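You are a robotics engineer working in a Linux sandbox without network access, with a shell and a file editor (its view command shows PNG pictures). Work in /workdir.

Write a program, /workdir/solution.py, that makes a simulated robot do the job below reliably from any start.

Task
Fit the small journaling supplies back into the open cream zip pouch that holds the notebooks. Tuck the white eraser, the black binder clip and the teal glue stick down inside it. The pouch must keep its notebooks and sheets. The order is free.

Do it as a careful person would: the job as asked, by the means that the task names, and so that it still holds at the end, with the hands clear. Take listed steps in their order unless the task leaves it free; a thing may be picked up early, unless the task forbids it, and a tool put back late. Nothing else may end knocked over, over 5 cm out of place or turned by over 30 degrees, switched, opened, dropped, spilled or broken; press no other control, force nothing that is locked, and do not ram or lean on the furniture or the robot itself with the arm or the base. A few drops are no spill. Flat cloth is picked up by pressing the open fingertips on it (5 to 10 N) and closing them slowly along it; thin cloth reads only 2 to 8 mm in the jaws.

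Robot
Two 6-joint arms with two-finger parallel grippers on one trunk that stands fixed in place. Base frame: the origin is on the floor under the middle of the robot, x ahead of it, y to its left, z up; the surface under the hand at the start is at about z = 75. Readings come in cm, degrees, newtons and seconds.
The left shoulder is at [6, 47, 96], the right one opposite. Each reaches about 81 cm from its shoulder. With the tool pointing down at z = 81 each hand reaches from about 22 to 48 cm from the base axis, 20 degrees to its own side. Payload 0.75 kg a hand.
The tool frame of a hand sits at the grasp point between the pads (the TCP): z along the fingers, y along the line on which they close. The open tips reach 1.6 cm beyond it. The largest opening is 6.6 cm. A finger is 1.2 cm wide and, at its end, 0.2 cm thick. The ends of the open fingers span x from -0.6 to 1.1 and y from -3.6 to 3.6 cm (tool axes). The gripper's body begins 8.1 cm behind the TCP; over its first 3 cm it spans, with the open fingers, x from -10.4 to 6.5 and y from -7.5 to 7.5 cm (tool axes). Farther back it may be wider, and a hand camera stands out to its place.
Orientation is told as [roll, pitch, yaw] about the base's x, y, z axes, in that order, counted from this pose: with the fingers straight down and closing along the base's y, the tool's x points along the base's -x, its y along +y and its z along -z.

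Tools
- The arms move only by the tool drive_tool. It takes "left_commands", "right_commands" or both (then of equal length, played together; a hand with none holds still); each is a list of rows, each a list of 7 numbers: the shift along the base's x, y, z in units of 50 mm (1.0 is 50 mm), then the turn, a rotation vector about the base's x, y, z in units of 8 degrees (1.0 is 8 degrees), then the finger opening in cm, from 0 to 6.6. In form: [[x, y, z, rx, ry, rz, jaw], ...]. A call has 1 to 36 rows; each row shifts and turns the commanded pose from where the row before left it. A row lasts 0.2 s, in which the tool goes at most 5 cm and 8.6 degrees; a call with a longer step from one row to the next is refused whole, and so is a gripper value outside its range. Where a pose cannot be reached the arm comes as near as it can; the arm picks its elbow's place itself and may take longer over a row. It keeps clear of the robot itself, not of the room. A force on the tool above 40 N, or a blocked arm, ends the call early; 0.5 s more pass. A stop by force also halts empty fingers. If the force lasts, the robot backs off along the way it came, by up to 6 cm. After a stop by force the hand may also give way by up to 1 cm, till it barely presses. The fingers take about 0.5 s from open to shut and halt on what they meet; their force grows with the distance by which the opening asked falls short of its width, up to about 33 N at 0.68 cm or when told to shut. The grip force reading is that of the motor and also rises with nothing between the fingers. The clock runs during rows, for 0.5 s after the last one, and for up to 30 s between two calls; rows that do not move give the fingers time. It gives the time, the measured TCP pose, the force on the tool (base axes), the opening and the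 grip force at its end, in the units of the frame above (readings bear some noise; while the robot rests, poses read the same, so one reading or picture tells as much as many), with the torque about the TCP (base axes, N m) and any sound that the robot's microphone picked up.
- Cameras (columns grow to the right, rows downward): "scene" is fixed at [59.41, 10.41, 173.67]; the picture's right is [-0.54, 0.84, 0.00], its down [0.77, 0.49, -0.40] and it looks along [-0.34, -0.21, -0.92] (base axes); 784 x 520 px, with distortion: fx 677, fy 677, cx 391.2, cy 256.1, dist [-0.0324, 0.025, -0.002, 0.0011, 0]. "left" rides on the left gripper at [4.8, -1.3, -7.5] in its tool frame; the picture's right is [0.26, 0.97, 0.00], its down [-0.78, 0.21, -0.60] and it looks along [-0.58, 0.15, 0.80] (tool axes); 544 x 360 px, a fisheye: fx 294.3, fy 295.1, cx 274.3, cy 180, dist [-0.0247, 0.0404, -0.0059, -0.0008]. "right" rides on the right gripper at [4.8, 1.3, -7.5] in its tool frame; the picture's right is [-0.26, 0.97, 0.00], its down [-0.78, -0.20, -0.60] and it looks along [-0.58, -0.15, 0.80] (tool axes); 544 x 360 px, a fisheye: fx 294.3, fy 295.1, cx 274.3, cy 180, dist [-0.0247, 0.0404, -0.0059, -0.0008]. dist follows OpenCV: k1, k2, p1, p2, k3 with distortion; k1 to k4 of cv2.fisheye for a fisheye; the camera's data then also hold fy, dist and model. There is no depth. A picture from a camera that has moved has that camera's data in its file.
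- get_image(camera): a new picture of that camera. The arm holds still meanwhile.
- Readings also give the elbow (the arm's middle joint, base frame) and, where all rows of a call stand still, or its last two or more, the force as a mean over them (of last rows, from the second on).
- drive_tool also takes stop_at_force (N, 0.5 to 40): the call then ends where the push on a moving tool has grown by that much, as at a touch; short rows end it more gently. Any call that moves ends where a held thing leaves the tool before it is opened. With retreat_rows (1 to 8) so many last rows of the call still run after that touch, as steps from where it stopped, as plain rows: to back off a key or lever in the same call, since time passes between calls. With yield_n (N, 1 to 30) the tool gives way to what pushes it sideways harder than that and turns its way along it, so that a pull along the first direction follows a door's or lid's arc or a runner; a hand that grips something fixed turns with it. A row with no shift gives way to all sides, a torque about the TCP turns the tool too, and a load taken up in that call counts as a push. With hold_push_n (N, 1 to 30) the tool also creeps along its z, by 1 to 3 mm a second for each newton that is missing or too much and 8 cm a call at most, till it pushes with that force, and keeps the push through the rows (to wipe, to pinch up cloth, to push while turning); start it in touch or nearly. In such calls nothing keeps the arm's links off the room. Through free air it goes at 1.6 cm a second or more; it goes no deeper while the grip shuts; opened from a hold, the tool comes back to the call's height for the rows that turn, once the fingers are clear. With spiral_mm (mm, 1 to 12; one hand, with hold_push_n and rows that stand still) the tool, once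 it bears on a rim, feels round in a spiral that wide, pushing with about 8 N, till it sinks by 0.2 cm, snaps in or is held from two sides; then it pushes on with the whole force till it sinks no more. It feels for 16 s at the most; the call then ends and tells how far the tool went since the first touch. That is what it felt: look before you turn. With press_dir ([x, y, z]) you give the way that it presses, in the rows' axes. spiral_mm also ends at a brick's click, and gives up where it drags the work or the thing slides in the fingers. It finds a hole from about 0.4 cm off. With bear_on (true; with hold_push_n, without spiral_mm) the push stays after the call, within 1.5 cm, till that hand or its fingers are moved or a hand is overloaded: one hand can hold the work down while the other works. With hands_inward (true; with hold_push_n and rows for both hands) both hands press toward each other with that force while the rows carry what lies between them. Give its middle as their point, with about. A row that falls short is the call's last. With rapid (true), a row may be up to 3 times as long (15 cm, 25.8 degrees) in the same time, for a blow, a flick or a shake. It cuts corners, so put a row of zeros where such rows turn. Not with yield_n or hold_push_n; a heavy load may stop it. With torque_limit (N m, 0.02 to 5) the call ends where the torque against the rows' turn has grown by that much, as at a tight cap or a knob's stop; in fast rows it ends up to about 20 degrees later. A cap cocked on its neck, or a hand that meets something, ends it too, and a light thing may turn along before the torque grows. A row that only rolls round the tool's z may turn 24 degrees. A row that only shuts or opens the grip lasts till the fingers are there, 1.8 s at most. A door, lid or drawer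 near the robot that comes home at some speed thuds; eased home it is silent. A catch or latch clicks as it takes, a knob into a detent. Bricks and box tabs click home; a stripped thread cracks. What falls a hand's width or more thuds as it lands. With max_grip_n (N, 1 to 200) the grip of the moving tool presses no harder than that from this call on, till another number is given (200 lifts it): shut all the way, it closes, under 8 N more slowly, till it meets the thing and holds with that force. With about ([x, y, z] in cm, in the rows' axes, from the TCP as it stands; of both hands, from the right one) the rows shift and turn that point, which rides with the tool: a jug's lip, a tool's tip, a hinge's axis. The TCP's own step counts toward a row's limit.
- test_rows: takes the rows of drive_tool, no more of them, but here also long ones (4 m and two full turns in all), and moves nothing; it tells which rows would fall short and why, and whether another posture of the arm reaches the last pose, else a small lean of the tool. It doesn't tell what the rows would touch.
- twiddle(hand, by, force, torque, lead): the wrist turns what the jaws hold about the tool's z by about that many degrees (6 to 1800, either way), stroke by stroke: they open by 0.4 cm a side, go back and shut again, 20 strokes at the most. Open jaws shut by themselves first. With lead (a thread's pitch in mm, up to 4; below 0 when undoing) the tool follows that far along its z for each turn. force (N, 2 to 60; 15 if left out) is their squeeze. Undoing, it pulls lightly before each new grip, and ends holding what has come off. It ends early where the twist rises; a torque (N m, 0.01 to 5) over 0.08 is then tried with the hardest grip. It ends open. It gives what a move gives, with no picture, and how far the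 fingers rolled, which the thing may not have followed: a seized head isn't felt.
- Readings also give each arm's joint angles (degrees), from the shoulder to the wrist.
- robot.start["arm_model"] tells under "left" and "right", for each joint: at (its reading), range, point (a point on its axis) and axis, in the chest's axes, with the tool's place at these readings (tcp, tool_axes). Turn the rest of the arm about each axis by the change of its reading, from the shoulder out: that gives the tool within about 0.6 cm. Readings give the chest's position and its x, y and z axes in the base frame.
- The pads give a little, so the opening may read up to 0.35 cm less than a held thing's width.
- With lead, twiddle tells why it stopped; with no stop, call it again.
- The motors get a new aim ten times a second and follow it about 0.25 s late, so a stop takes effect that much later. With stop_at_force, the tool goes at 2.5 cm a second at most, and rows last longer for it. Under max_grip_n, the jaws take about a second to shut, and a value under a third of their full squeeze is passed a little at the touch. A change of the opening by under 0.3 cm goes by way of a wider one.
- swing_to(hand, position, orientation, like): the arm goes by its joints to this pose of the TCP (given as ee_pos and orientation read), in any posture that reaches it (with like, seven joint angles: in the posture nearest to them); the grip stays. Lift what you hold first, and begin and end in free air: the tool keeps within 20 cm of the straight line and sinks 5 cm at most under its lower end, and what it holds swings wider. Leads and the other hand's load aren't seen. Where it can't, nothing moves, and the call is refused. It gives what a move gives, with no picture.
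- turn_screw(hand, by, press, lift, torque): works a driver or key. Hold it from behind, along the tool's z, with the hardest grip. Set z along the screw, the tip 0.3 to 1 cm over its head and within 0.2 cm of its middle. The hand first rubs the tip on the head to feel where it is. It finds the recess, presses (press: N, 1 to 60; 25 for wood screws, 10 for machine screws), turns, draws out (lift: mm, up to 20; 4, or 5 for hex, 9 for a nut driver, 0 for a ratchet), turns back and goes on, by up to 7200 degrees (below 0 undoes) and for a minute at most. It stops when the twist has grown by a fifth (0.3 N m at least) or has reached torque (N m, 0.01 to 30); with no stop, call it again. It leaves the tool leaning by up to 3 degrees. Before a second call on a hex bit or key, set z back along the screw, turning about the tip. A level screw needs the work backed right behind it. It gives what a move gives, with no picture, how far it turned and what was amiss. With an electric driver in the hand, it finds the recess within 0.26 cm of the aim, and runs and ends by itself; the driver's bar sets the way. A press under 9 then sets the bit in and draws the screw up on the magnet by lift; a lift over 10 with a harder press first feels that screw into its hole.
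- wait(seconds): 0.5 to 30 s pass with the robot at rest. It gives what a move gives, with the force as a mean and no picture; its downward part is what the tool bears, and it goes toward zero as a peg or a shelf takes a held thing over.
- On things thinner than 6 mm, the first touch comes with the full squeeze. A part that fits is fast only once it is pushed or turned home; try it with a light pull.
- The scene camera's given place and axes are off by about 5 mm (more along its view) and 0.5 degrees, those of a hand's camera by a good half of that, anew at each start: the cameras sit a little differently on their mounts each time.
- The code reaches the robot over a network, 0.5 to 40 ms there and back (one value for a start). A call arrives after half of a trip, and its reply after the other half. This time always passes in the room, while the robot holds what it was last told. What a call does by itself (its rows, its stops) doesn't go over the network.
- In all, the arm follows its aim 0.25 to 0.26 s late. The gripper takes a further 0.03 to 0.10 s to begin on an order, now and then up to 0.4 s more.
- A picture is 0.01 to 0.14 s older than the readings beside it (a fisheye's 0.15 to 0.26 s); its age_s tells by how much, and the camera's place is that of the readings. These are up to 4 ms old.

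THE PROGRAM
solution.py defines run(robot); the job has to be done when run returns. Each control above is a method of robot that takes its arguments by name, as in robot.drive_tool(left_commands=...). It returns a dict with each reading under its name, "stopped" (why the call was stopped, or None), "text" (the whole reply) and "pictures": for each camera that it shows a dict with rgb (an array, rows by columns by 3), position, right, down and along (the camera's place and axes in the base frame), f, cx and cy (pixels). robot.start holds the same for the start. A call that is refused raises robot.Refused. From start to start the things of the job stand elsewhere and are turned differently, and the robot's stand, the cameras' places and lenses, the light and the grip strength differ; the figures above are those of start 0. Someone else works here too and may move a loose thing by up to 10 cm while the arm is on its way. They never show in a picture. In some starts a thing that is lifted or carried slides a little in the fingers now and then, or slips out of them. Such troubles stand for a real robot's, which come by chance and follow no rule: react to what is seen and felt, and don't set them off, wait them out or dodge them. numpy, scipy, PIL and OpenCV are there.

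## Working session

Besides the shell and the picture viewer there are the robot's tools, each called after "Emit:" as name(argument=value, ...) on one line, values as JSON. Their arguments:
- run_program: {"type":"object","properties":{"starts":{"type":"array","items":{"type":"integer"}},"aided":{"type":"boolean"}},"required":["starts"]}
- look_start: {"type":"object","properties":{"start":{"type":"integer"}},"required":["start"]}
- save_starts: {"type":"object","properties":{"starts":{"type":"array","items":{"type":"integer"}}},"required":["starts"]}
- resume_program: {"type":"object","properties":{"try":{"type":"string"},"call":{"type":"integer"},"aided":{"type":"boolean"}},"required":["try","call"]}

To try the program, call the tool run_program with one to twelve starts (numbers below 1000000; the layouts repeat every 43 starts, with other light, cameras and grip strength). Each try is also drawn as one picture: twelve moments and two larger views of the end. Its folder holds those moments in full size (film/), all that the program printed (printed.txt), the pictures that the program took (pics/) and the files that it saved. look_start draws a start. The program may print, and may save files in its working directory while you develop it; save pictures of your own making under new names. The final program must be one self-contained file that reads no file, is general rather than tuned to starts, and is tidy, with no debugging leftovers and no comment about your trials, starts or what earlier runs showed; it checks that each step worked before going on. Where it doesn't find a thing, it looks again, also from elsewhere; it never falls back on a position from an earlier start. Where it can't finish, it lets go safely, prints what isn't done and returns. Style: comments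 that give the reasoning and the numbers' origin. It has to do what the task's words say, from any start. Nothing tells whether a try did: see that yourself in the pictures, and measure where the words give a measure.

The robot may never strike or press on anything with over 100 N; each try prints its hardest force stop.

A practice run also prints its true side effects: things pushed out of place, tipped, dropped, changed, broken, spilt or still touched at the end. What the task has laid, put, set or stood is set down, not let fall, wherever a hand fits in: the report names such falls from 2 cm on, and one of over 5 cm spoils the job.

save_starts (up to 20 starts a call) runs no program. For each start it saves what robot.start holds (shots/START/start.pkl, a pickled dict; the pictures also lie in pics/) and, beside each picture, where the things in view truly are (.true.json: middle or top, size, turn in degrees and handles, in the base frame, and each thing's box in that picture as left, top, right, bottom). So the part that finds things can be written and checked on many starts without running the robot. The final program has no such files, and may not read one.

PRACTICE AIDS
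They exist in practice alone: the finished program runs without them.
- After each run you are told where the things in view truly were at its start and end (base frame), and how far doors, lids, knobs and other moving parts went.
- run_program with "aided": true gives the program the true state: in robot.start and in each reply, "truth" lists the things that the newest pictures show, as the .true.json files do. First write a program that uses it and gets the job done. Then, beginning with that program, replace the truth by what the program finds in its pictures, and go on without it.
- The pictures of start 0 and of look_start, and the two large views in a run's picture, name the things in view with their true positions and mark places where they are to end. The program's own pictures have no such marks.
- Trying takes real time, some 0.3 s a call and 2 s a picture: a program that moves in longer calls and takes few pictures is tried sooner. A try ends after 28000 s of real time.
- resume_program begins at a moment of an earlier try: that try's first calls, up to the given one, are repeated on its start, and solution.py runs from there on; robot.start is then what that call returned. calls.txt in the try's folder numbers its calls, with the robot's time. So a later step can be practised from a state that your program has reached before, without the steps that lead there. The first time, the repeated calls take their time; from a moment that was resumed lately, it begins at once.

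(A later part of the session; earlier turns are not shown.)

Emit:
run_program(starts=[129,131,132,136,138,140,142,147,148,151,158,160])

```text
start 129: the program ran to its end; ended at 345 s after 270 calls; force stops 0; side effects: none; picture: runs/033_start129/film.png
truly, at the start (base frame, cm): glue stick middle [35.1, 12.5, 79.8], turned 152.0 degrees; canvas zip pouch middle [57.1, -15.5, 80.8]; eraser middle [39.0, -5.3, 75.6], turned 21.0 degrees; binder clip middle [36.7, -11.7, 75.8], turned -101.0 degrees; sticker sheet middle [56.3, -17.9, 80.7], its own corners [[50.5, -17.3, 75.1], [62.0, -18.9, 75.1], [62.1, -18.5, 86.2], [50.6, -17.0, 86.2]], 10% lying open; sticker sheet middle [56.3, -17.8, 80.5], its own corners [[50.2, -17.1, 75.1], [62.3, -18.7, 75.1], [62.4, -18.5, 85.9], [50.3, -16.9, 85.9]], 10% lying open; kraft card middle [56.6, -18.2, 80.7], its own corners [[52.2, -17.8, 75.1], [61.1, -18.9, 75.1], [61.1, -18.5, 86.3], [52.2, -17.4, 86.3]], 12% lying open; grey notebook middle [57.0, -17.0, 80.2], turned 83.0 degrees; grey notebook cover middle [57.2, -16.2, 80.3], turned to -0.0 degrees (shut 0.0, open 180.0); yellow notebook cover middle [57.8, -14.9, 80.7], turned to 0.0 degrees (shut 0.0, open 180.0); yellow notebook middle [57.7, -15.6, 80.8], turned 82.0 degrees; white memo book middle [57.9, -13.9, 80.3], turned -90.0 degrees; white memo book cover middle [58.0, -13.3, 80.4], turned to -0.0 degrees (shut 0.0, open 180.0); black sticker album cover middle [57.9, -12.8, 80.0], turned to -0.0 degrees (shut 0.0, open 180.0); black sticker album middle [57.9, -13.0, 79.9], turned -97.0 degrees; zip pull middle [65.9, -17.8, 87.7], turned to -5.5 degrees (shut 0.0, open 25.0)
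truly, at the end (base frame, cm): glue stick middle [49.5, -15.0, 80.9], turned -179.0 degrees; canvas zip pouch middle [57.6, -16.1, 80.6]; eraser middle [61.6, -19.1, 79.0], turned 173.0 degrees; binder clip middle [55.5, -18.7, 77.8], turned 173.0 degrees
truly, parts that move: grey notebook cover turns from 0 (shut) to 180 (open) degrees: -0 at the start, -0 to -0 on the way, -0 at the end; yellow notebook cover turns from 0 (shut) to 180 (open) degrees: 0 at the start, 0 to 0.2 on the way, -0 at the end; white memo book cover turns from 0 (shut) to 180 (open) degrees: -0 at the start, -0 to -0 on the way, -0 at the end; black sticker album cover turns from 0 (shut) to 180 (open) degrees: -0 at the start, -0 to -0 on the way, -0 at the end; zip pull turns from 0 (shut) to 25 (open) degrees: -5.5 at the start, -5.5 to 25 on the way, 25 at the end; pink sticker book cover turns from 0 (shut) to 180 (open) degrees: -0 at the start, -0 to -0 on the way, -0 at the end; lobster clasp turns from 0 (shut) to 110 (open) degrees: -1.4 at the start, -30.4 to -1.4 on the way, -15.4 at the end; key ring turns from 0 (shut) to 120 (open) degrees: -3.5 at the start, -30.9 to -3.5 on the way, -17.2 at the end
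All three are in the pouch.

start 131: the program ran to its end; ended at 444 s after 316 calls; force stops 0; side effects: memo book was pushed out of place; sticker album was pushed out of place; yellow notebook was pushed out of place; grey notebook was pushed out of place; pouch was pushed out of place; sticker sheet was pushed out of place; picture: runs/033_start131/film.png
truly, at the start (base frame, cm): glue stick middle [36.6, 18.6, 79.8], turned 123.0 degrees; canvas zip pouch middle [62.1, -0.5, 80.8]; eraser middle [22.7, 17.5, 75.6], turned -91.0 degrees; binder clip middle [30.1, -13.0, 75.8], turned -140.0 degrees; pen middle [51.0, -27.1, 76.0], turned -142.0 degrees; sticker sheet middle [61.3, -3.0, 80.7], its own corners [[55.5, -2.3, 75.1], [67.0, -3.9, 75.1], [67.1, -3.5, 86.2], [55.6, -2.0, 86.2]], 10% lying open; sticker sheet middle [61.3, -2.8, 80.5], its own corners [[55.2, -2.1, 75.1], [67.3, -3.7, 75.1], [67.4, -3.5, 85.9], [55.3, -1.9, 85.9]], 10% lying open; kraft card middle [61.6, -3.2, 80.7], its own corners [[57.2, -2.8, 75.1], [66.1, -3.9, 75.1], [66.1, -3.5, 86.3], [57.2, -2.4, 86.3]], 12% lying open; pink sticker book cover middle [54.4, -23.4, 75.5], turned to -0.0 degrees (shut 0.0, open 180.0); pink sticker book middle [54.3, -23.3, 75.2], turned -45.0 degrees; grey notebook middle [62.0, -2.0, 80.2], turned 83.0 degrees; grey notebook cover middle [62.2, -1.2, 80.3], turned to -0.0 degrees (shut 0.0, open 180.0); mesh pen pouch middle [53.2, -28.5, 76.5]; yellow notebook middle [62.7, -0.6, 80.8], turned 82.0 degrees; brush pen middle [53.7, -27.7, 76.1], turned 43.0 degrees; yellow notebook cover middle [62.8, 0.1, 80.7], turned to 0.0 degrees (shut 0.0, open 180.0)
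truly, at the end (base frame, cm): canvas zip pouch middle [60.1, -8.7, 78.3]; binder clip middle [29.9, -13.5, 75.8], turned -138.0 degrees
truly, parts that move: pink sticker book cover turns from 0 (shut) to 180 (open) degrees: -0 at the start, -0 to -0 on the way, -0 at the end; grey notebook cover turns from 0 (shut) to 180 (open) degrees: -0 at the start, -0 to -0 on the way, -0 at the end; yellow notebook cover turns from 0 (shut) to 180 (open) degrees: 0 at the start, 0 to 0 on the way, -0 at the end; black sticker album cover turns from 0 (shut) to 180 (open) degrees: -0 at the start, -0 to -0 on the way, -0 at the end; white memo book cover turns from 0 (shut) to 180 (open) degrees: -0 at the start, -0 to -0 on the way, -0 at the end; zip pull turns from 0 (shut) to 25 (open) degrees: -5.5 at the start, -14.1 to 25 on the way, -14.1 at the end; key ring turns from 0 (shut) to 120 (open) degrees: -3.5 at the start, -45.2 to 23.7 on the way, 23.7 at the end; lobster clasp turns from 0 (shut) to 110 (open) degrees: -15.2 at the start, -46.2 to -15.2 on the way, -46.2 at the end
binder clip: the notebooks are not where they seemed
binder clip: the pouch is not to be seen
binder clip: the pouch is not to be seen
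Not in the pouch: binder clip.

start 132: the program ran to its end; ended at 332 s after 266 calls; force stops 0; side effects: none; picture: runs/033_start132/film.png
truly, at the start (base frame, cm): glue stick middle [34.6, 3.3, 79.8], turned 26.0 degrees; canvas zip pouch middle [57.1, -5.5, 80.8]; eraser middle [32.2, -20.8, 75.6], turned -65.0 degrees; binder clip middle [35.0, -42.1, 75.8], turned 72.0 degrees; mesh pen pouch middle [48.2, -33.5, 76.5]; pen middle [46.0, -32.1, 76.0], turned -142.0 degrees; brush pen middle [48.7, -32.7, 76.1], turned 43.0 degrees; highlighter middle [50.9, -33.7, 76.5], turned 43.0 degrees; pen middle [51.2, -36.0, 76.1], turned -137.0 degrees; pink sticker book cover middle [49.4, -28.4, 75.5], turned to -0.0 degrees (shut 0.0, open 180.0); pink sticker book middle [49.3, -28.3, 75.2], turned -45.0 degrees; page flag dispenser middle [54.4, -33.3, 75.3], turned -45.0 degrees; correction tape middle [57.9, -35.1, 75.8], turned -137.0 degrees; sticker sheet middle [56.3, -8.0, 80.7], its own corners [[50.5, -7.3, 75.1], [62.0, -8.9, 75.1], [62.1, -8.5, 86.2], [50.6, -7.0, 86.2]], 10% lying open; kraft card middle [56.6, -8.2, 80.7], its own corners [[52.2, -7.8, 75.1], [61.1, -8.9, 75.1], [61.1, -8.5, 86.3], [52.2, -7.4, 86.3]], 12% lying open; white memo book cover middle [58.0, -3.3, 80.4], turned to -0.0 degrees (shut 0.0, open 180.0)
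truly, at the end (base frame, cm): glue stick middle [49.1, -4.6, 80.8], turned 109.0 degrees; canvas zip pouch middle [57.2, -5.9, 80.6]; eraser middle [59.8, -9.1, 78.9], turned -21.0 degrees; binder clip middle [55.1, -8.5, 83.4], turned 174.0 degrees
truly, parts that move: pink sticker book cover turns from 0 (shut) to 180 (open) degrees: -0 at the start, -0 to -0 on the way, -0 at the end; white memo book cover turns from 0 (shut) to 180 (open) degrees: -0 at the start, -0 to -0 on the way, -0 at the end; grey notebook cover turns from 0 (shut) to 180 (open) degrees: -0 at the start, -0 to -0 on the way, -0 at the end; black sticker album cover turns from 0 (shut) to 180 (open) degrees: -0 at the start, -0 to -0 on the way, -0 at the end; yellow notebook cover turns from 0 (shut) to 180 (open) degrees: 0 at the start, 0 to 0 on the way, -0 at the end; zip pull turns from 0 (shut) to 25 (open) degrees: -5.5 at the start, -5.5 to 25 on the way, 25 at the end; lobster clasp turns from 0 (shut) to 110 (open) degrees: -1.4 at the start, -22.1 to -1.4 on the way, -15.2 at the end; key ring turns from 0 (shut) to 120 (open) degrees: -3.5 at the start, -29.6 to -2.1 on the way, -21 at the end
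All three are in the pouch.

start 136: the program ran to its end; ended at 660 s after 467 calls; force stops 1, the hardest at 40 N; side effects: none; picture: runs/033_start136/film.png
truly, at the start (base frame, cm): glue stick middle [29.7, 17.6, 79.8], turned 120.0 degrees; canvas zip pouch middle [62.1, -0.5, 80.8]; eraser middle [39.2, 2.4, 75.6], turned -164.0 degrees; binder clip middle [29.6, -21.2, 75.8], turned 25.0 degrees; pen middle [51.0, -27.1, 76.0], turned -142.0 degrees; mesh pen pouch middle [53.2, -28.5, 76.5]; pink sticker book cover middle [54.4, -23.4, 75.5], turned to -0.0 degrees (shut 0.0, open 180.0); pink sticker book middle [54.3, -23.3, 75.2], turned -45.0 degrees; brush pen middle [53.7, -27.7, 76.1], turned 43.0 degrees; highlighter middle [55.9, -28.7, 76.5], turned 43.0 degrees; sticker sheet middle [61.3, -3.0, 80.7], its own corners [[55.5, -2.3, 75.1], [67.0, -3.9, 75.1], [67.1, -3.5, 86.2], [55.6, -2.0, 86.2]], 10% lying open; sticker sheet middle [61.3, -2.8, 80.5], its own corners [[55.2, -2.1, 75.1], [67.3, -3.7, 75.1], [67.4, -3.5, 85.9], [55.3, -1.9, 85.9]], 10% lying open; kraft card middle [61.6, -3.2, 80.7], its own corners [[57.2, -2.8, 75.1], [66.1, -3.9, 75.1], [66.1, -3.5, 86.3], [57.2, -2.4, 86.3]], 12% lying open; pen middle [56.2, -31.0, 76.1], turned -137.0 degrees; grey notebook middle [62.0, -2.0, 80.2], turned 83.0 degrees; grey notebook cover middle [62.2, -1.2, 80.3], turned to -0.0 degrees (shut 0.0, open 180.0)
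truly, at the end (base frame, cm): glue stick middle [54.1, -0.2, 81.1], turned 3.0 degrees; canvas zip pouch middle [62.2, -1.2, 80.5]; eraser middle [59.3, -3.7, 81.1], turned 173.0 degrees; binder clip middle [59.3, -3.6, 77.4], turned -174.0 degrees
truly, parts that move: pink sticker book cover turns from 0 (shut) to 180 (open) degrees: -0 at the start, -0 to -0 on the way, -0 at the end; grey notebook cover turns from 0 (shut) to 180 (open) degrees: -0 at the start, -0 to -0 on the way, -0 at the end; white memo book cover turns from 0 (shut) to 180 (open) degrees: -0 at the start, -0 to -0 on the way, -0 at the end; yellow notebook cover turns from 0 (shut) to 180 (open) degrees: 0 at the start, 0 to 0 on the way, -0 at the end; zip pull turns from 0 (shut) to 25 (open) degrees: -5.5 at the start, -5.5 to 25 on the way, 25 at the end; key ring turns from 0 (shut) to 120 (open) degrees: -3.5 at the start, -30 to -3.5 on the way, -28 at the end; black sticker album cover turns from 0 (shut) to 180 (open) degrees: -0 at the start, -0 to -0 on the way, -0 at the end; lobster clasp turns from 0 (shut) to 110 (open) degrees: -20.9 at the start, -29.1 to -18.8 on the way, -27.9 at the end
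eraser: it is no longer where it was
eraser: it slipped out of the fingers
eraser: it slipped out of the fingers
eraser: it is no longer where it was
eraser: the grip is not sound
eraser: the grip is not sound
All three are in the pouch.

start 138: the program ran to its end; ended at 420 s after 317 calls; force stops 4, the hardest at 48 N; side effects: none; picture: runs/033_start138/film.png
truly, at the start (base frame, cm): glue stick middle [33.7, 13.7, 79.8], turned 144.0 degrees; canvas zip pouch middle [57.1, -0.5, 80.8]; eraser middle [24.8, 11.2, 75.6], turned 82.0 degrees; binder clip middle [32.6, -22.7, 75.8], turned -9.0 degrees; white memo book cover middle [58.0, 1.7, 80.4], turned to -0.0 degrees (shut 0.0, open 180.0); black sticker album cover middle [57.9, 2.2, 80.0], turned to -0.0 degrees (shut 0.0, open 180.0); black sticker album middle [57.9, 1.9, 79.9], turned -97.0 degrees; white memo book middle [57.9, 1.0, 80.3], turned -90.0 degrees; sticker sheet middle [56.3, -3.0, 80.7], its own corners [[50.5, -2.3, 75.1], [62.0, -3.9, 75.1], [62.1, -3.5, 86.2], [50.6, -2.0, 86.2]], 10% lying open; yellow notebook cover middle [57.8, 0.1, 80.7], turned to 0.0 degrees (shut 0.0, open 180.0); sticker sheet middle [56.3, -2.8, 80.5], its own corners [[50.2, -2.1, 75.1], [62.3, -3.7, 75.1], [62.4, -3.5, 85.9], [50.3, -1.9, 85.9]], 10% lying open; kraft card middle [56.6, -3.2, 80.7], its own corners [[52.2, -2.8, 75.1], [61.1, -3.9, 75.1], [61.1, -3.5, 86.3], [52.2, -2.4, 86.3]], 12% lying open; grey notebook cover middle [57.2, -1.2, 80.3], turned to -0.0 degrees (shut 0.0, open 180.0); yellow notebook middle [57.7, -0.6, 80.8], turned 82.0 degrees; pen middle [46.0, -27.1, 76.0], turned -142.0 degrees; grey notebook middle [57.0, -2.0, 80.2], turned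 83.0 degrees
truly, at the end (base frame, cm): glue stick middle [49.3, 0.6, 80.9], turned 25.0 degrees; canvas zip pouch middle [57.4, -0.8, 80.6]; eraser middle [60.1, -3.8, 79.2], turned -15.0 degrees; binder clip middle [55.0, -3.7, 78.9], turned 172.0 degrees
truly, parts that move: white memo book cover turns from 0 (shut) to 180 (open) degrees: -0 at the start, -0 to -0 on the way, -0 at the end; black sticker album cover turns from 0 (shut) to 180 (open) degrees: -0 at the start, -0 to -0 on the way, -0 at the end; yellow notebook cover turns from 0 (shut) to 180 (open) degrees: 0 at the start, 0 to 0 on the way, -0 at the end; grey notebook cover turns from 0 (shut) to 180 (open) degrees: -0 at the start, -0 to -0 on the way, -0 at the end; pink sticker book cover turns from 0 (shut) to 180 (open) degrees: -0 at the start, -0 to -0 on the way, -0 at the end; zip pull turns from 0 (shut) to 25 (open) degrees: -5.5 at the start, -5.5 to 25 on the way, 25 at the end; key ring turns from 0 (shut) to 120 (open) degrees: -3.5 at the start, -31.6 to -3 on the way, -20.4 at the end; jump ring turns from 0 (shut) to 110 (open) degrees: 85.8 at the start, 85.8 to 85.8 on the way, 85.8 at the end
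binder clip: the fingers met something
binder clip: the fingers met something
All three are in the pouch.

start 140: the program ran to its end; ended at 879 s after 659 calls; force stops 0; side effects: yellow notebook was pushed out of place; sticker album was pushed out of place; grey notebook was pushed out of place; memo book was pushed out of place; pouch was pushed out of place; sticker sheet was pushed out of place; picture: runs/033_start140/film.png
truly, at the start (base frame, cm): glue stick middle [37.8, 35.1, 79.8], turned -127.0 degrees; canvas zip pouch middle [62.1, -0.5, 80.8]; eraser middle [31.5, -2.1, 75.6], turned -128.0 degrees; binder clip middle [23.5, 7.0, 75.8], turned -79.0 degrees; sticker sheet middle [61.3, -3.0, 80.7], its own corners [[55.5, -2.3, 75.1], [67.0, -3.9, 75.1], [67.1, -3.5, 86.2], [55.6, -2.0, 86.2]], 10% lying open; sticker sheet middle [61.3, -2.8, 80.5], its own corners [[55.2, -2.1, 75.1], [67.3, -3.7, 75.1], [67.4, -3.5, 85.9], [55.3, -1.9, 85.9]], 10% lying open; kraft card middle [61.6, -3.2, 80.7], its own corners [[57.2, -2.8, 75.1], [66.1, -3.9, 75.1], [66.1, -3.5, 86.3], [57.2, -2.4, 86.3]], 12% lying open; grey notebook middle [62.0, -2.0, 80.2], turned 83.0 degrees; grey notebook cover middle [62.2, -1.2, 80.3], turned to -0.0 degrees (shut 0.0, open 180.0); yellow notebook middle [62.7, -0.6, 80.8], turned 82.0 degrees; yellow notebook cover middle [62.8, 0.1, 80.7], turned to 0.0 degrees (shut 0.0, open 180.0); white memo book middle [62.9, 1.0, 80.3], turned -90.0 degrees; white memo book cover middle [63.0, 1.7, 80.4], turned to -0.0 degrees (shut 0.0, open 180.0); black sticker album middle [62.9, 1.9, 79.9], turned -97.0 degrees; pen middle [51.0, -27.1, 76.0], turned -142.0 degrees; pink sticker book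 cover middle [54.4, -23.4, 75.5], turned to -0.0 degrees (shut 0.0, open 180.0)
truly, at the end (base frame, cm): glue stick middle [56.0, 15.6, 76.4], turned -4.0 degrees; canvas zip pouch middle [63.3, 7.4, 78.0]; eraser middle [25.7, 2.5, 75.6], turned 20.0 degrees
truly, parts that move: grey notebook cover turns from 0 (shut) to 180 (open) degrees: -0 at the start, -0 to -0 on the way, -0 at the end; yellow notebook cover turns from 0 (shut) to 180 (open) degrees: 0 at the start, 0 to 0.1 on the way, -0 at the end; white memo book cover turns from 0 (shut) to 180 (open) degrees: -0 at the start, -0 to 0.6 on the way, -0 at the end; pink sticker book cover turns from 0 (shut) to 180 (open) degrees: -0 at the start, -0 to -0 on the way, -0 at the end; zip pull turns from 0 (shut) to 25 (open) degrees: -5.5 at the start, -5.5 to 25 on the way, 24 at the end; lobster clasp turns from 0 (shut) to 110 (open) degrees: -1.4 at the start, -32.8 to 61.3 on the way, 61.3 at the end; key ring turns from 0 (shut) to 120 (open) degrees: -3.5 at the start, -30.6 to 24.9 on the way, 24.9 at the end; acrylic charm turns from 0 (shut) to 120 (open) degrees: -80 at the start, -80 to 42.1 on the way, 22.5 at the end
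glue stick: it slipped out of the fingers
eraser: it slipped out of the fingers
eraser: the notebooks are not where they seemed
eraser: it finds no gap
eraser: the notebooks are not where they seemed
eraser: the notebooks are not where they seemed
binder clip: it is not to be seen
binder clip: the pouch is not to be seen
Not in the pouch: eraser, binder clip.

start 142: the program ran to its end; ended at 425 s after 311 calls; force stops 1, the hardest at 40 N; side effects: none; picture: runs/033_start142/film.png
truly, at the start (base frame, cm): glue stick middle [40.0, 12.5, 79.8], turned -4.0 degrees; canvas zip pouch middle [62.1, -5.5, 80.8]; eraser middle [37.4, -28.1, 75.6], turned -41.0 degrees; binder clip middle [27.0, -27.3, 75.8], turned -53.0 degrees; pen middle [51.0, -32.1, 76.0], turned -142.0 degrees; sticker sheet middle [61.3, -7.9, 80.7], its own corners [[55.5, -7.3, 75.1], [67.0, -8.9, 75.1], [67.1, -8.5, 86.2], [55.6, -7.0, 86.2]], 10% lying open; sticker sheet middle [61.3, -7.8, 80.5], its own corners [[55.2, -7.1, 75.1], [67.3, -8.7, 75.1], [67.4, -8.5, 85.9], [55.3, -6.9, 85.9]], 10% lying open; kraft card middle [61.6, -8.2, 80.7], its own corners [[57.2, -7.8, 75.1], [66.1, -8.9, 75.1], [66.1, -8.5, 86.3], [57.2, -7.4, 86.3]], 12% lying open; white memo book cover middle [63.0, -3.3, 80.4], turned to -0.0 degrees (shut 0.0, open 180.0); grey notebook cover middle [62.2, -6.2, 80.3], turned to -0.0 degrees (shut 0.0, open 180.0); yellow notebook cover middle [62.8, -4.9, 80.7], turned to 0.0 degrees (shut 0.0, open 180.0); white memo book middle [62.9, -3.9, 80.3], turned -90.0 degrees; black sticker album cover middle [62.9, -2.8, 80.0], turned to -0.0 degrees (shut 0.0, open 180.0); black sticker album middle [62.9, -3.0, 79.9], turned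 -97.0 degrees; grey notebook middle [62.0, -7.0, 80.2], turned 83.0 degrees; yellow notebook middle [62.7, -5.6, 80.8], turned 82.0 degrees
truly, at the end (base frame, cm): glue stick middle [54.2, -4.7, 80.7], turned 0.0 degrees; canvas zip pouch middle [62.3, -5.9, 80.6]; eraser middle [63.6, -8.7, 79.5], turned 170.0 degrees; binder clip middle [59.7, -8.4, 77.8], turned 172.0 degrees
truly, parts that move: white memo book cover turns from 0 (shut) to 180 (open) degrees: -0 at the start, -0 to -0 on the way, -0 at the end; grey notebook cover turns from 0 (shut) to 180 (open) degrees: -0 at the start, -0 to -0 on the way, -0 at the end; yellow notebook cover turns from 0 (shut) to 180 (open) degrees: 0 at the start, 0 to 0 on the way, -0 at the end; black sticker album cover turns from 0 (shut) to 180 (open) degrees: -0 at the start, -0 to -0 on the way, -0 at the end; zip pull turns from 0 (shut) to 25 (open) degrees: -5.5 at the start, -5.5 to 25 on the way, 25 at the end; key ring turns from 0 (shut) to 120 (open) degrees: -3.5 at the start, -29.6 to -3.5 on the way, -28.4 at the end; lobster clasp turns from 0 (shut) to 110 (open) degrees: -1.4 at the start, -29.3 to -1.4 on the way, -23.2 at the end; chain link turns from 0 (shut) to 110 (open) degrees: 0.3 at the start, 0.3 to 0.3 on the way, 0.3 at the end
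All three are in the pouch.

start 147: the program ran to its end; ended at 597 s after 407 calls; force stops 0; side effects: grey notebook was pushed out of place; yellow notebook was pushed out of place; memo book was pushed out of place; sticker album was pushed out of place; pouch was pushed out of place; sticker sheet was pushed out of place; picture: runs/033_start147/film.png
truly, at the start (base frame, cm): glue stick middle [51.7, 25.0, 79.8], turned 134.0 degrees; canvas zip pouch middle [62.1, -0.5, 80.8]; eraser middle [27.0, 17.4, 75.6], turned -27.0 degrees; binder clip middle [36.7, -15.1, 75.8], turned -159.0 degrees; sticker sheet middle [61.3, -2.9, 80.7], its own corners [[55.5, -2.3, 75.1], [67.0, -3.9, 75.1], [67.1, -3.5, 86.2], [55.6, -2.0, 86.2]], 10% lying open; sticker sheet middle [61.3, -2.8, 80.5], its own corners [[55.2, -2.1, 75.1], [67.3, -3.7, 75.1], [67.4, -3.5, 85.9], [55.3, -1.9, 85.9]], 10% lying open; kraft card middle [61.6, -3.2, 80.7], its own corners [[57.2, -2.8, 75.1], [66.1, -3.9, 75.1], [66.1, -3.5, 86.3], [57.2, -2.4, 86.3]], 12% lying open; grey notebook middle [62.0, -2.0, 80.2], turned 83.0 degrees; pen middle [51.0, -27.1, 76.0], turned -142.0 degrees; grey notebook cover middle [62.2, -1.2, 80.3], turned to -0.0 degrees (shut 0.0, open 180.0); yellow notebook middle [62.7, -0.6, 80.8], turned 82.0 degrees; yellow notebook cover middle [62.8, 0.1, 80.7], turned to 0.0 degrees (shut 0.0, open 180.0); pink sticker book cover middle [54.4, -23.4, 75.5], turned to -0.0 degrees (shut 0.0, open 180.0); pink sticker book middle [54.3, -23.3, 75.2], turned -45.0 degrees; white memo book middle [62.9, 1.1, 80.3], turned -90.0 degrees; white memo book cover middle [63.0, 1.7, 80.4], turned to -0.0 degrees (shut 0.0, open 180.0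)
truly, at the end (base frame, cm): canvas zip pouch middle [60.8, -8.8, 78.2]; binder clip middle [58.9, -12.2, 75.3], turned 175.0 degrees
truly, parts that move: grey notebook cover turns from 0 (shut) to 180 (open) degrees: -0 at the start, -0 to -0 on the way, -0 at the end; yellow notebook cover turns from 0 (shut) to 180 (open) degrees: 0 at the start, 0 to 0 on the way, -0 at the end; pink sticker book cover turns from 0 (shut) to 180 (open) degrees: -0 at the start, -0 to -0 on the way, -0 at the end; white memo book cover turns from 0 (shut) to 180 (open) degrees: -0 at the start, -0 to -0 on the way, -0 at the end; black sticker album cover turns from 0 (shut) to 180 (open) degrees: -0 at the start, -0 to -0 on the way, -0 at the end; zip pull turns from 0 (shut) to 25 (open) degrees: -5.5 at the start, -5.5 to 25 on the way, 5.1 at the end; key ring turns from 0 (shut) to 120 (open) degrees: -3.5 at the start, -24.4 to 1.4 on the way, 1.4 at the end; lobster clasp turns from 0 (shut) to 110 (open) degrees: -15 at the start, -19.8 to 1.4 on the way, 1.4 at the end
eraser: it is no longer where it was
binder clip: the pouch is not to be seen
binder clip: the pouch is not to be seen
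Not in the pouch: binder clip.

start 148: the program ran to its end; ended at 853 s after 469 calls; force stops 1, the hardest at 40 N; side effects: none; picture: runs/033_start148/film.png
truly, at the start (base frame, cm): glue stick middle [46.4, 13.8, 79.8], turned -53.0 degrees; canvas zip pouch middle [62.1, 4.5, 80.8]; eraser middle [35.0, 5.4, 75.6], turned -125.0 degrees; binder clip middle [24.5, 1.0, 75.8], turned -47.0 degrees; pen middle [51.0, -22.1, 76.0], turned -142.0 degrees; sticker sheet middle [61.3, 2.0, 80.7], its own corners [[55.5, 2.7, 75.1], [67.0, 1.1, 75.1], [67.1, 1.5, 86.2], [55.6, 3.0, 86.2]], 10% lying open; sticker sheet middle [61.3, 2.2, 80.5], its own corners [[55.2, 2.9, 75.1], [67.3, 1.3, 75.1], [67.4, 1.5, 85.9], [55.3, 3.1, 85.9]], 10% lying open; kraft card middle [61.6, 1.8, 80.7], its own corners [[57.2, 2.2, 75.1], [66.1, 1.1, 75.1], [66.1, 1.5, 86.3], [57.2, 2.6, 86.3]], 12% lying open; pink sticker book cover middle [54.4, -18.4, 75.5], turned to -0.0 degrees (shut 0.0, open 180.0); pink sticker book middle [54.3, -18.3, 75.2], turned -45.0 degrees; grey notebook middle [62.0, 3.0, 80.2], turned 83.0 degrees; mesh pen pouch middle [53.2, -23.5, 76.5]; brush pen middle [53.7, -22.7, 76.1], turned 43.0 degrees; grey notebook cover middle [62.2, 3.8, 80.3], turned to -0.0 degrees (shut 0.0, open 180.0); yellow notebook middle [62.7, 4.4, 80.8], turned 82.0 degrees; white memo book cover middle [63.0, 6.7, 80.4], turned to -0.0 degrees (shut 0.0, open 180.0)
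truly, at the end (base frame, cm): glue stick middle [54.3, 5.4, 80.9], turned -127.0 degrees; canvas zip pouch middle [62.4, 4.2, 80.6]
truly, parts that move: pink sticker book cover turns from 0 (shut) to 180 (open) degrees: -0 at the start, -0 to -0 on the way, -0 at the end; grey notebook cover turns from 0 (shut) to 180 (open) degrees: -0 at the start, -0 to -0 on the way, -0 at the end; white memo book cover turns from 0 (shut) to 180 (open) degrees: -0 at the start, -0 to -0 on the way, -0 at the end; yellow notebook cover turns from 0 (shut) to 180 (open) degrees: 0 at the start, 0 to 0 on the way, -0 at the end; black sticker album cover turns from 0 (shut) to 180 (open) degrees: -0 at the start, -0 to -0 on the way, -0 at the end; zip pull turns from 0 (shut) to 25 (open) degrees: -5.5 at the start, -5.5 to 25 on the way, 25 at the end; lobster clasp turns from 0 (shut) to 110 (open) degrees: -1.4 at the start, -24.2 to -1.4 on the way, -19.4 at the end; key ring turns from 0 (shut) to 120 (open) degrees: -3.5 at the start, -33.8 to -2.7 on the way, -23.9 at the end
eraser: it is no longer where it was
binder clip: it slipped out of the fingers
binder clip: it is not to be seen
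binder clip: it is not to be seen
binder clip: it is not to be seen
binder clip: it is not to be seen
Not in the pouch: binder clip.

start 151: the program ran to its end; ended at 517 s after 347 calls; force stops 1, the hardest at 40 N; side effects: yellow notebook was pushed out of place; memo book was pushed out of place; grey notebook was pushed out of place; sticker album was pushed out of place; pouch was pushed out of place; sticker sheet was pushed out of place; picture: runs/033_start151/film.png
truly, at the start (base frame, cm): glue stick middle [26.8, 17.7, 79.8], turned -149.0 degrees; canvas zip pouch middle [57.1, -5.5, 80.8]; eraser middle [38.0, -8.5, 75.6], turned -121.0 degrees; binder clip middle [27.7, 5.2, 75.8], turned 131.0 degrees; white memo book cover middle [58.0, -3.3, 80.4], turned to -0.0 degrees (shut 0.0, open 180.0); black sticker album cover middle [57.9, -2.8, 80.0], turned to -0.0 degrees (shut 0.0, open 180.0); black sticker album middle [57.9, -3.1, 79.9], turned -97.0 degrees; white memo book middle [57.9, -4.0, 80.3], turned -90.0 degrees; yellow notebook cover middle [57.8, -4.9, 80.7], turned to 0.0 degrees (shut 0.0, open 180.0); sticker sheet middle [56.3, -8.0, 80.7], its own corners [[50.5, -7.3, 75.1], [62.0, -8.9, 75.1], [62.1, -8.5, 86.2], [50.6, -7.0, 86.2]], 10% lying open; yellow notebook middle [57.7, -5.6, 80.8], turned 82.0 degrees; grey notebook cover middle [57.1, -6.2, 80.3], turned to -0.0 degrees (shut 0.0, open 180.0); sticker sheet middle [56.3, -7.8, 80.5], its own corners [[50.2, -7.1, 75.1], [62.3, -8.7, 75.1], [62.4, -8.5, 85.9], [50.3, -6.9, 85.9]], 10% lying open; kraft card middle [56.6, -8.2, 80.7], its own corners [[52.2, -7.8, 75.1], [61.1, -8.9, 75.1], [61.1, -8.5, 86.3], [52.2, -7.4, 86.3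]], 12% lying open; grey notebook middle [57.0, -7.0, 80.2], turned 83.0 degrees
truly, at the end (base frame, cm): canvas zip pouch middle [55.7, -13.1, 78.1]; binder clip middle [54.8, -17.1, 75.4], turned 174.0 degrees
truly, parts that move: white memo book cover turns from 0 (shut) to 180 (open) degrees: -0 at the start, -0 to -0 on the way, -0 at the end; black sticker album cover turns from 0 (shut) to 180 (open) degrees: -0 at the start, -0 to -0 on the way, -0 at the end; yellow notebook cover turns from 0 (shut) to 180 (open) degrees: 0 at the start, 0 to 0.2 on the way, -0 at the end; grey notebook cover turns from 0 (shut) to 180 (open) degrees: -0 at the start, -0 to -0 on the way, -0 at the end; zip pull turns from 0 (shut) to 25 (open) degrees: -5.5 at the start, -5.5 to 25 on the way, 7 at the end; lobster clasp turns from 0 (shut) to 110 (open) degrees: -1.4 at the start, -47 to -1.4 on the way, -46.9 at the end; key ring turns from 0 (shut) to 120 (open) degrees: -3.5 at the start, -59 to 4.9 on the way, 4.9 at the end; pink sticker book cover turns from 0 (shut) to 180 (open) degrees: -0 at the start, -0 to -0 on the way, -0 at the end
binder clip: the pouch is not to be seen
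binder clip: the pouch is not to be seen
Not in the pouch: binder clip.

start 158: the program ran to its end; ended at 437 s after 315 calls; force stops 0; side effects: none; picture: runs/033_start158/film.png
truly, at the start (base frame, cm): glue stick middle [30.6, 19.3, 79.8], turned 56.0 degrees; canvas zip pouch middle [67.1, -5.5, 80.8]; eraser middle [32.9, -11.4, 75.6], turned -108.0 degrees; binder clip middle [26.5, -22.4, 75.8], turned -142.0 degrees; pen middle [56.0, -32.1, 76.0], turned -142.0 degrees; sticker sheet middle [66.3, -8.0, 80.7], its own corners [[60.5, -7.3, 75.1], [72.0, -8.9, 75.1], [72.1, -8.5, 86.2], [60.6, -7.0, 86.2]], 10% lying open; sticker sheet middle [66.3, -7.8, 80.5], its own corners [[60.2, -7.1, 75.1], [72.3, -8.7, 75.1], [72.4, -8.5, 85.9], [60.3, -6.9, 85.9]], 10% lying open; kraft card middle [66.6, -8.2, 80.7], its own corners [[62.2, -7.8, 75.1], [71.1, -8.9, 75.1], [71.1, -8.5, 86.3], [62.2, -7.4, 86.3]], 12% lying open; pink sticker book cover middle [59.4, -28.4, 75.5], turned to -0.0 degrees (shut 0.0, open 180.0); pink sticker book middle [59.3, -28.3, 75.2], turned -45.0 degrees; grey notebook middle [67.0, -7.0, 80.2], turned 83.0 degrees; mesh pen pouch middle [58.2, -33.5, 76.5]; brush pen middle [58.7, -32.7, 76.1], turned 43.0 degrees; yellow notebook middle [67.7, -5.6, 80.8], turned 82.0 degrees; yellow notebook cover middle [67.8, -4.9, 80.7], turned to 0.0 degrees (shut 0.0, open 180.0); white memo book middle [67.9, -4.0, 80.3], turned -90.0 degrees
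truly, at the end (base frame, cm): glue stick middle [58.9, -5.0, 80.7], turned 35.0 degrees; canvas zip pouch middle [66.9, -6.0, 80.5]; binder clip middle [63.2, -8.0, 79.0], turned 171.0 degrees
truly, parts that move: pink sticker book cover turns from 0 (shut) to 180 (open) degrees: -0 at the start, -0 to -0 on the way, -0 at the end; yellow notebook cover turns from 0 (shut) to 180 (open) degrees: 0 at the start, 0 to 0 on the way, -0 at the end; zip pull turns from 0 (shut) to 25 (open) degrees: -5.5 at the start, -5.5 to 25 on the way, 25 at the end; acrylic charm turns from 0 (shut) to 120 (open) degrees: -6.6 at the start, -98 to -6.6 on the way, -95.2 at the end; grey notebook cover turns from 0 (shut) to 180 (open) degrees: -0 at the start, -0 to -0 on the way, -0 at the end; key ring turns from 0 (shut) to 120 (open) degrees: -3.5 at the start, -25.2 to -3.4 on the way, -25.2 at the end; lobster clasp turns from 0 (shut) to 110 (open) degrees: -1.4 at the start, -15.4 to -1.4 on the way, -15.4 at the end; white memo book cover turns from 0 (shut) to 180 (open) degrees: -0 at the start, -0 to -0 on the way, -0 at the end
All three are in the pouch.

start 160: the program ran to its end; ended at 328 s after 252 calls; force stops 0; side effects: none; picture: runs/033_start160/film.png
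truly, at the start (base frame, cm): glue stick middle [45.3, 9.8, 79.8], turned 69.0 degrees; canvas zip pouch middle [57.1, -5.5, 80.8]; eraser middle [43.3, -8.3, 75.6], turned -151.0 degrees; binder clip middle [34.3, -27.1, 75.8], turned 114.0 degrees; pen middle [46.0, -32.1, 76.0], turned -142.0 degrees; pink sticker book cover middle [49.4, -28.4, 75.5], turned to -0.0 degrees (shut 0.0, open 180.0); sticker sheet middle [56.3, -8.0, 80.7], its own corners [[50.5, -7.3, 75.1], [62.0, -8.9, 75.1], [62.1, -8.5, 86.2], [50.6, -7.0, 86.2]], 10% lying open; kraft card middle [56.6, -8.2, 80.7], its own corners [[52.2, -7.8, 75.1], [61.1, -8.9, 75.1], [61.1, -8.5, 86.3], [52.2, -7.4, 86.3]], 12% lying open; sticker sheet middle [56.3, -7.8, 80.5], its own corners [[50.2, -7.1, 75.1], [62.3, -8.7, 75.1], [62.4, -8.5, 85.9], [50.3, -6.9, 85.9]], 10% lying open; pink sticker book middle [49.3, -28.3, 75.2], turned -45.0 degrees; mesh pen pouch middle [48.2, -33.5, 76.5]; brush pen middle [48.7, -32.7, 76.1], turned 43.0 degrees; grey notebook middle [57.0, -7.0, 80.2], turned 83.0 degrees; grey notebook cover middle [57.1, -6.2, 80.3], turned to -0.0 degrees (shut 0.0, open 180.0); highlighter middle [50.9, -33.7, 76.5], turned 43.0 degrees; yellow notebook middle [57.7, -5.6, 80.8], turned 82.0 degrees
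truly, at the end (base frame, cm): glue stick middle [49.5, -4.6, 81.0], turned -2.0 degrees; canvas zip pouch middle [57.6, -5.8, 80.6]; eraser middle [61.8, -9.0, 79.2], turned -7.0 degrees; binder clip middle [56.2, -8.7, 84.2], turned 170.0 degrees
truly, parts that move: pink sticker book cover turns from 0 (shut) to 180 (open) degrees: -0 at the start, -0 to -0 on the way, -0 at the end; grey notebook cover turns from 0 (shut) to 180 (open) degrees: -0 at the start, -0 to -0 on the way, -0 at the end; yellow notebook cover turns from 0 (shut) to 180 (open) degrees: 0 at the start, 0 to 3 on the way, -0 at the end; black sticker album cover turns from 0 (shut) to 180 (open) degrees: -0 at the start, -0 to -0 on the way, -0 at the end; white memo book cover turns from 0 (shut) to 180 (open) degrees: -0 at the start, -0 to -0 on the way, -0 at the end; zip pull turns from 0 (shut) to 25 (open) degrees: -5.5 at the start, -5.5 to 25 on the way, 25 at the end; key ring turns from 0 (shut) to 120 (open) degrees: -3.5 at the start, -25.7 to -3.5 on the way, -18 at the end; lobster clasp turns from 0 (shut) to 110 (open) degrees: -21.8 at the start, -22.6 to -15.3 on the way, -16.8 at the end
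All three are in the pouch.
```

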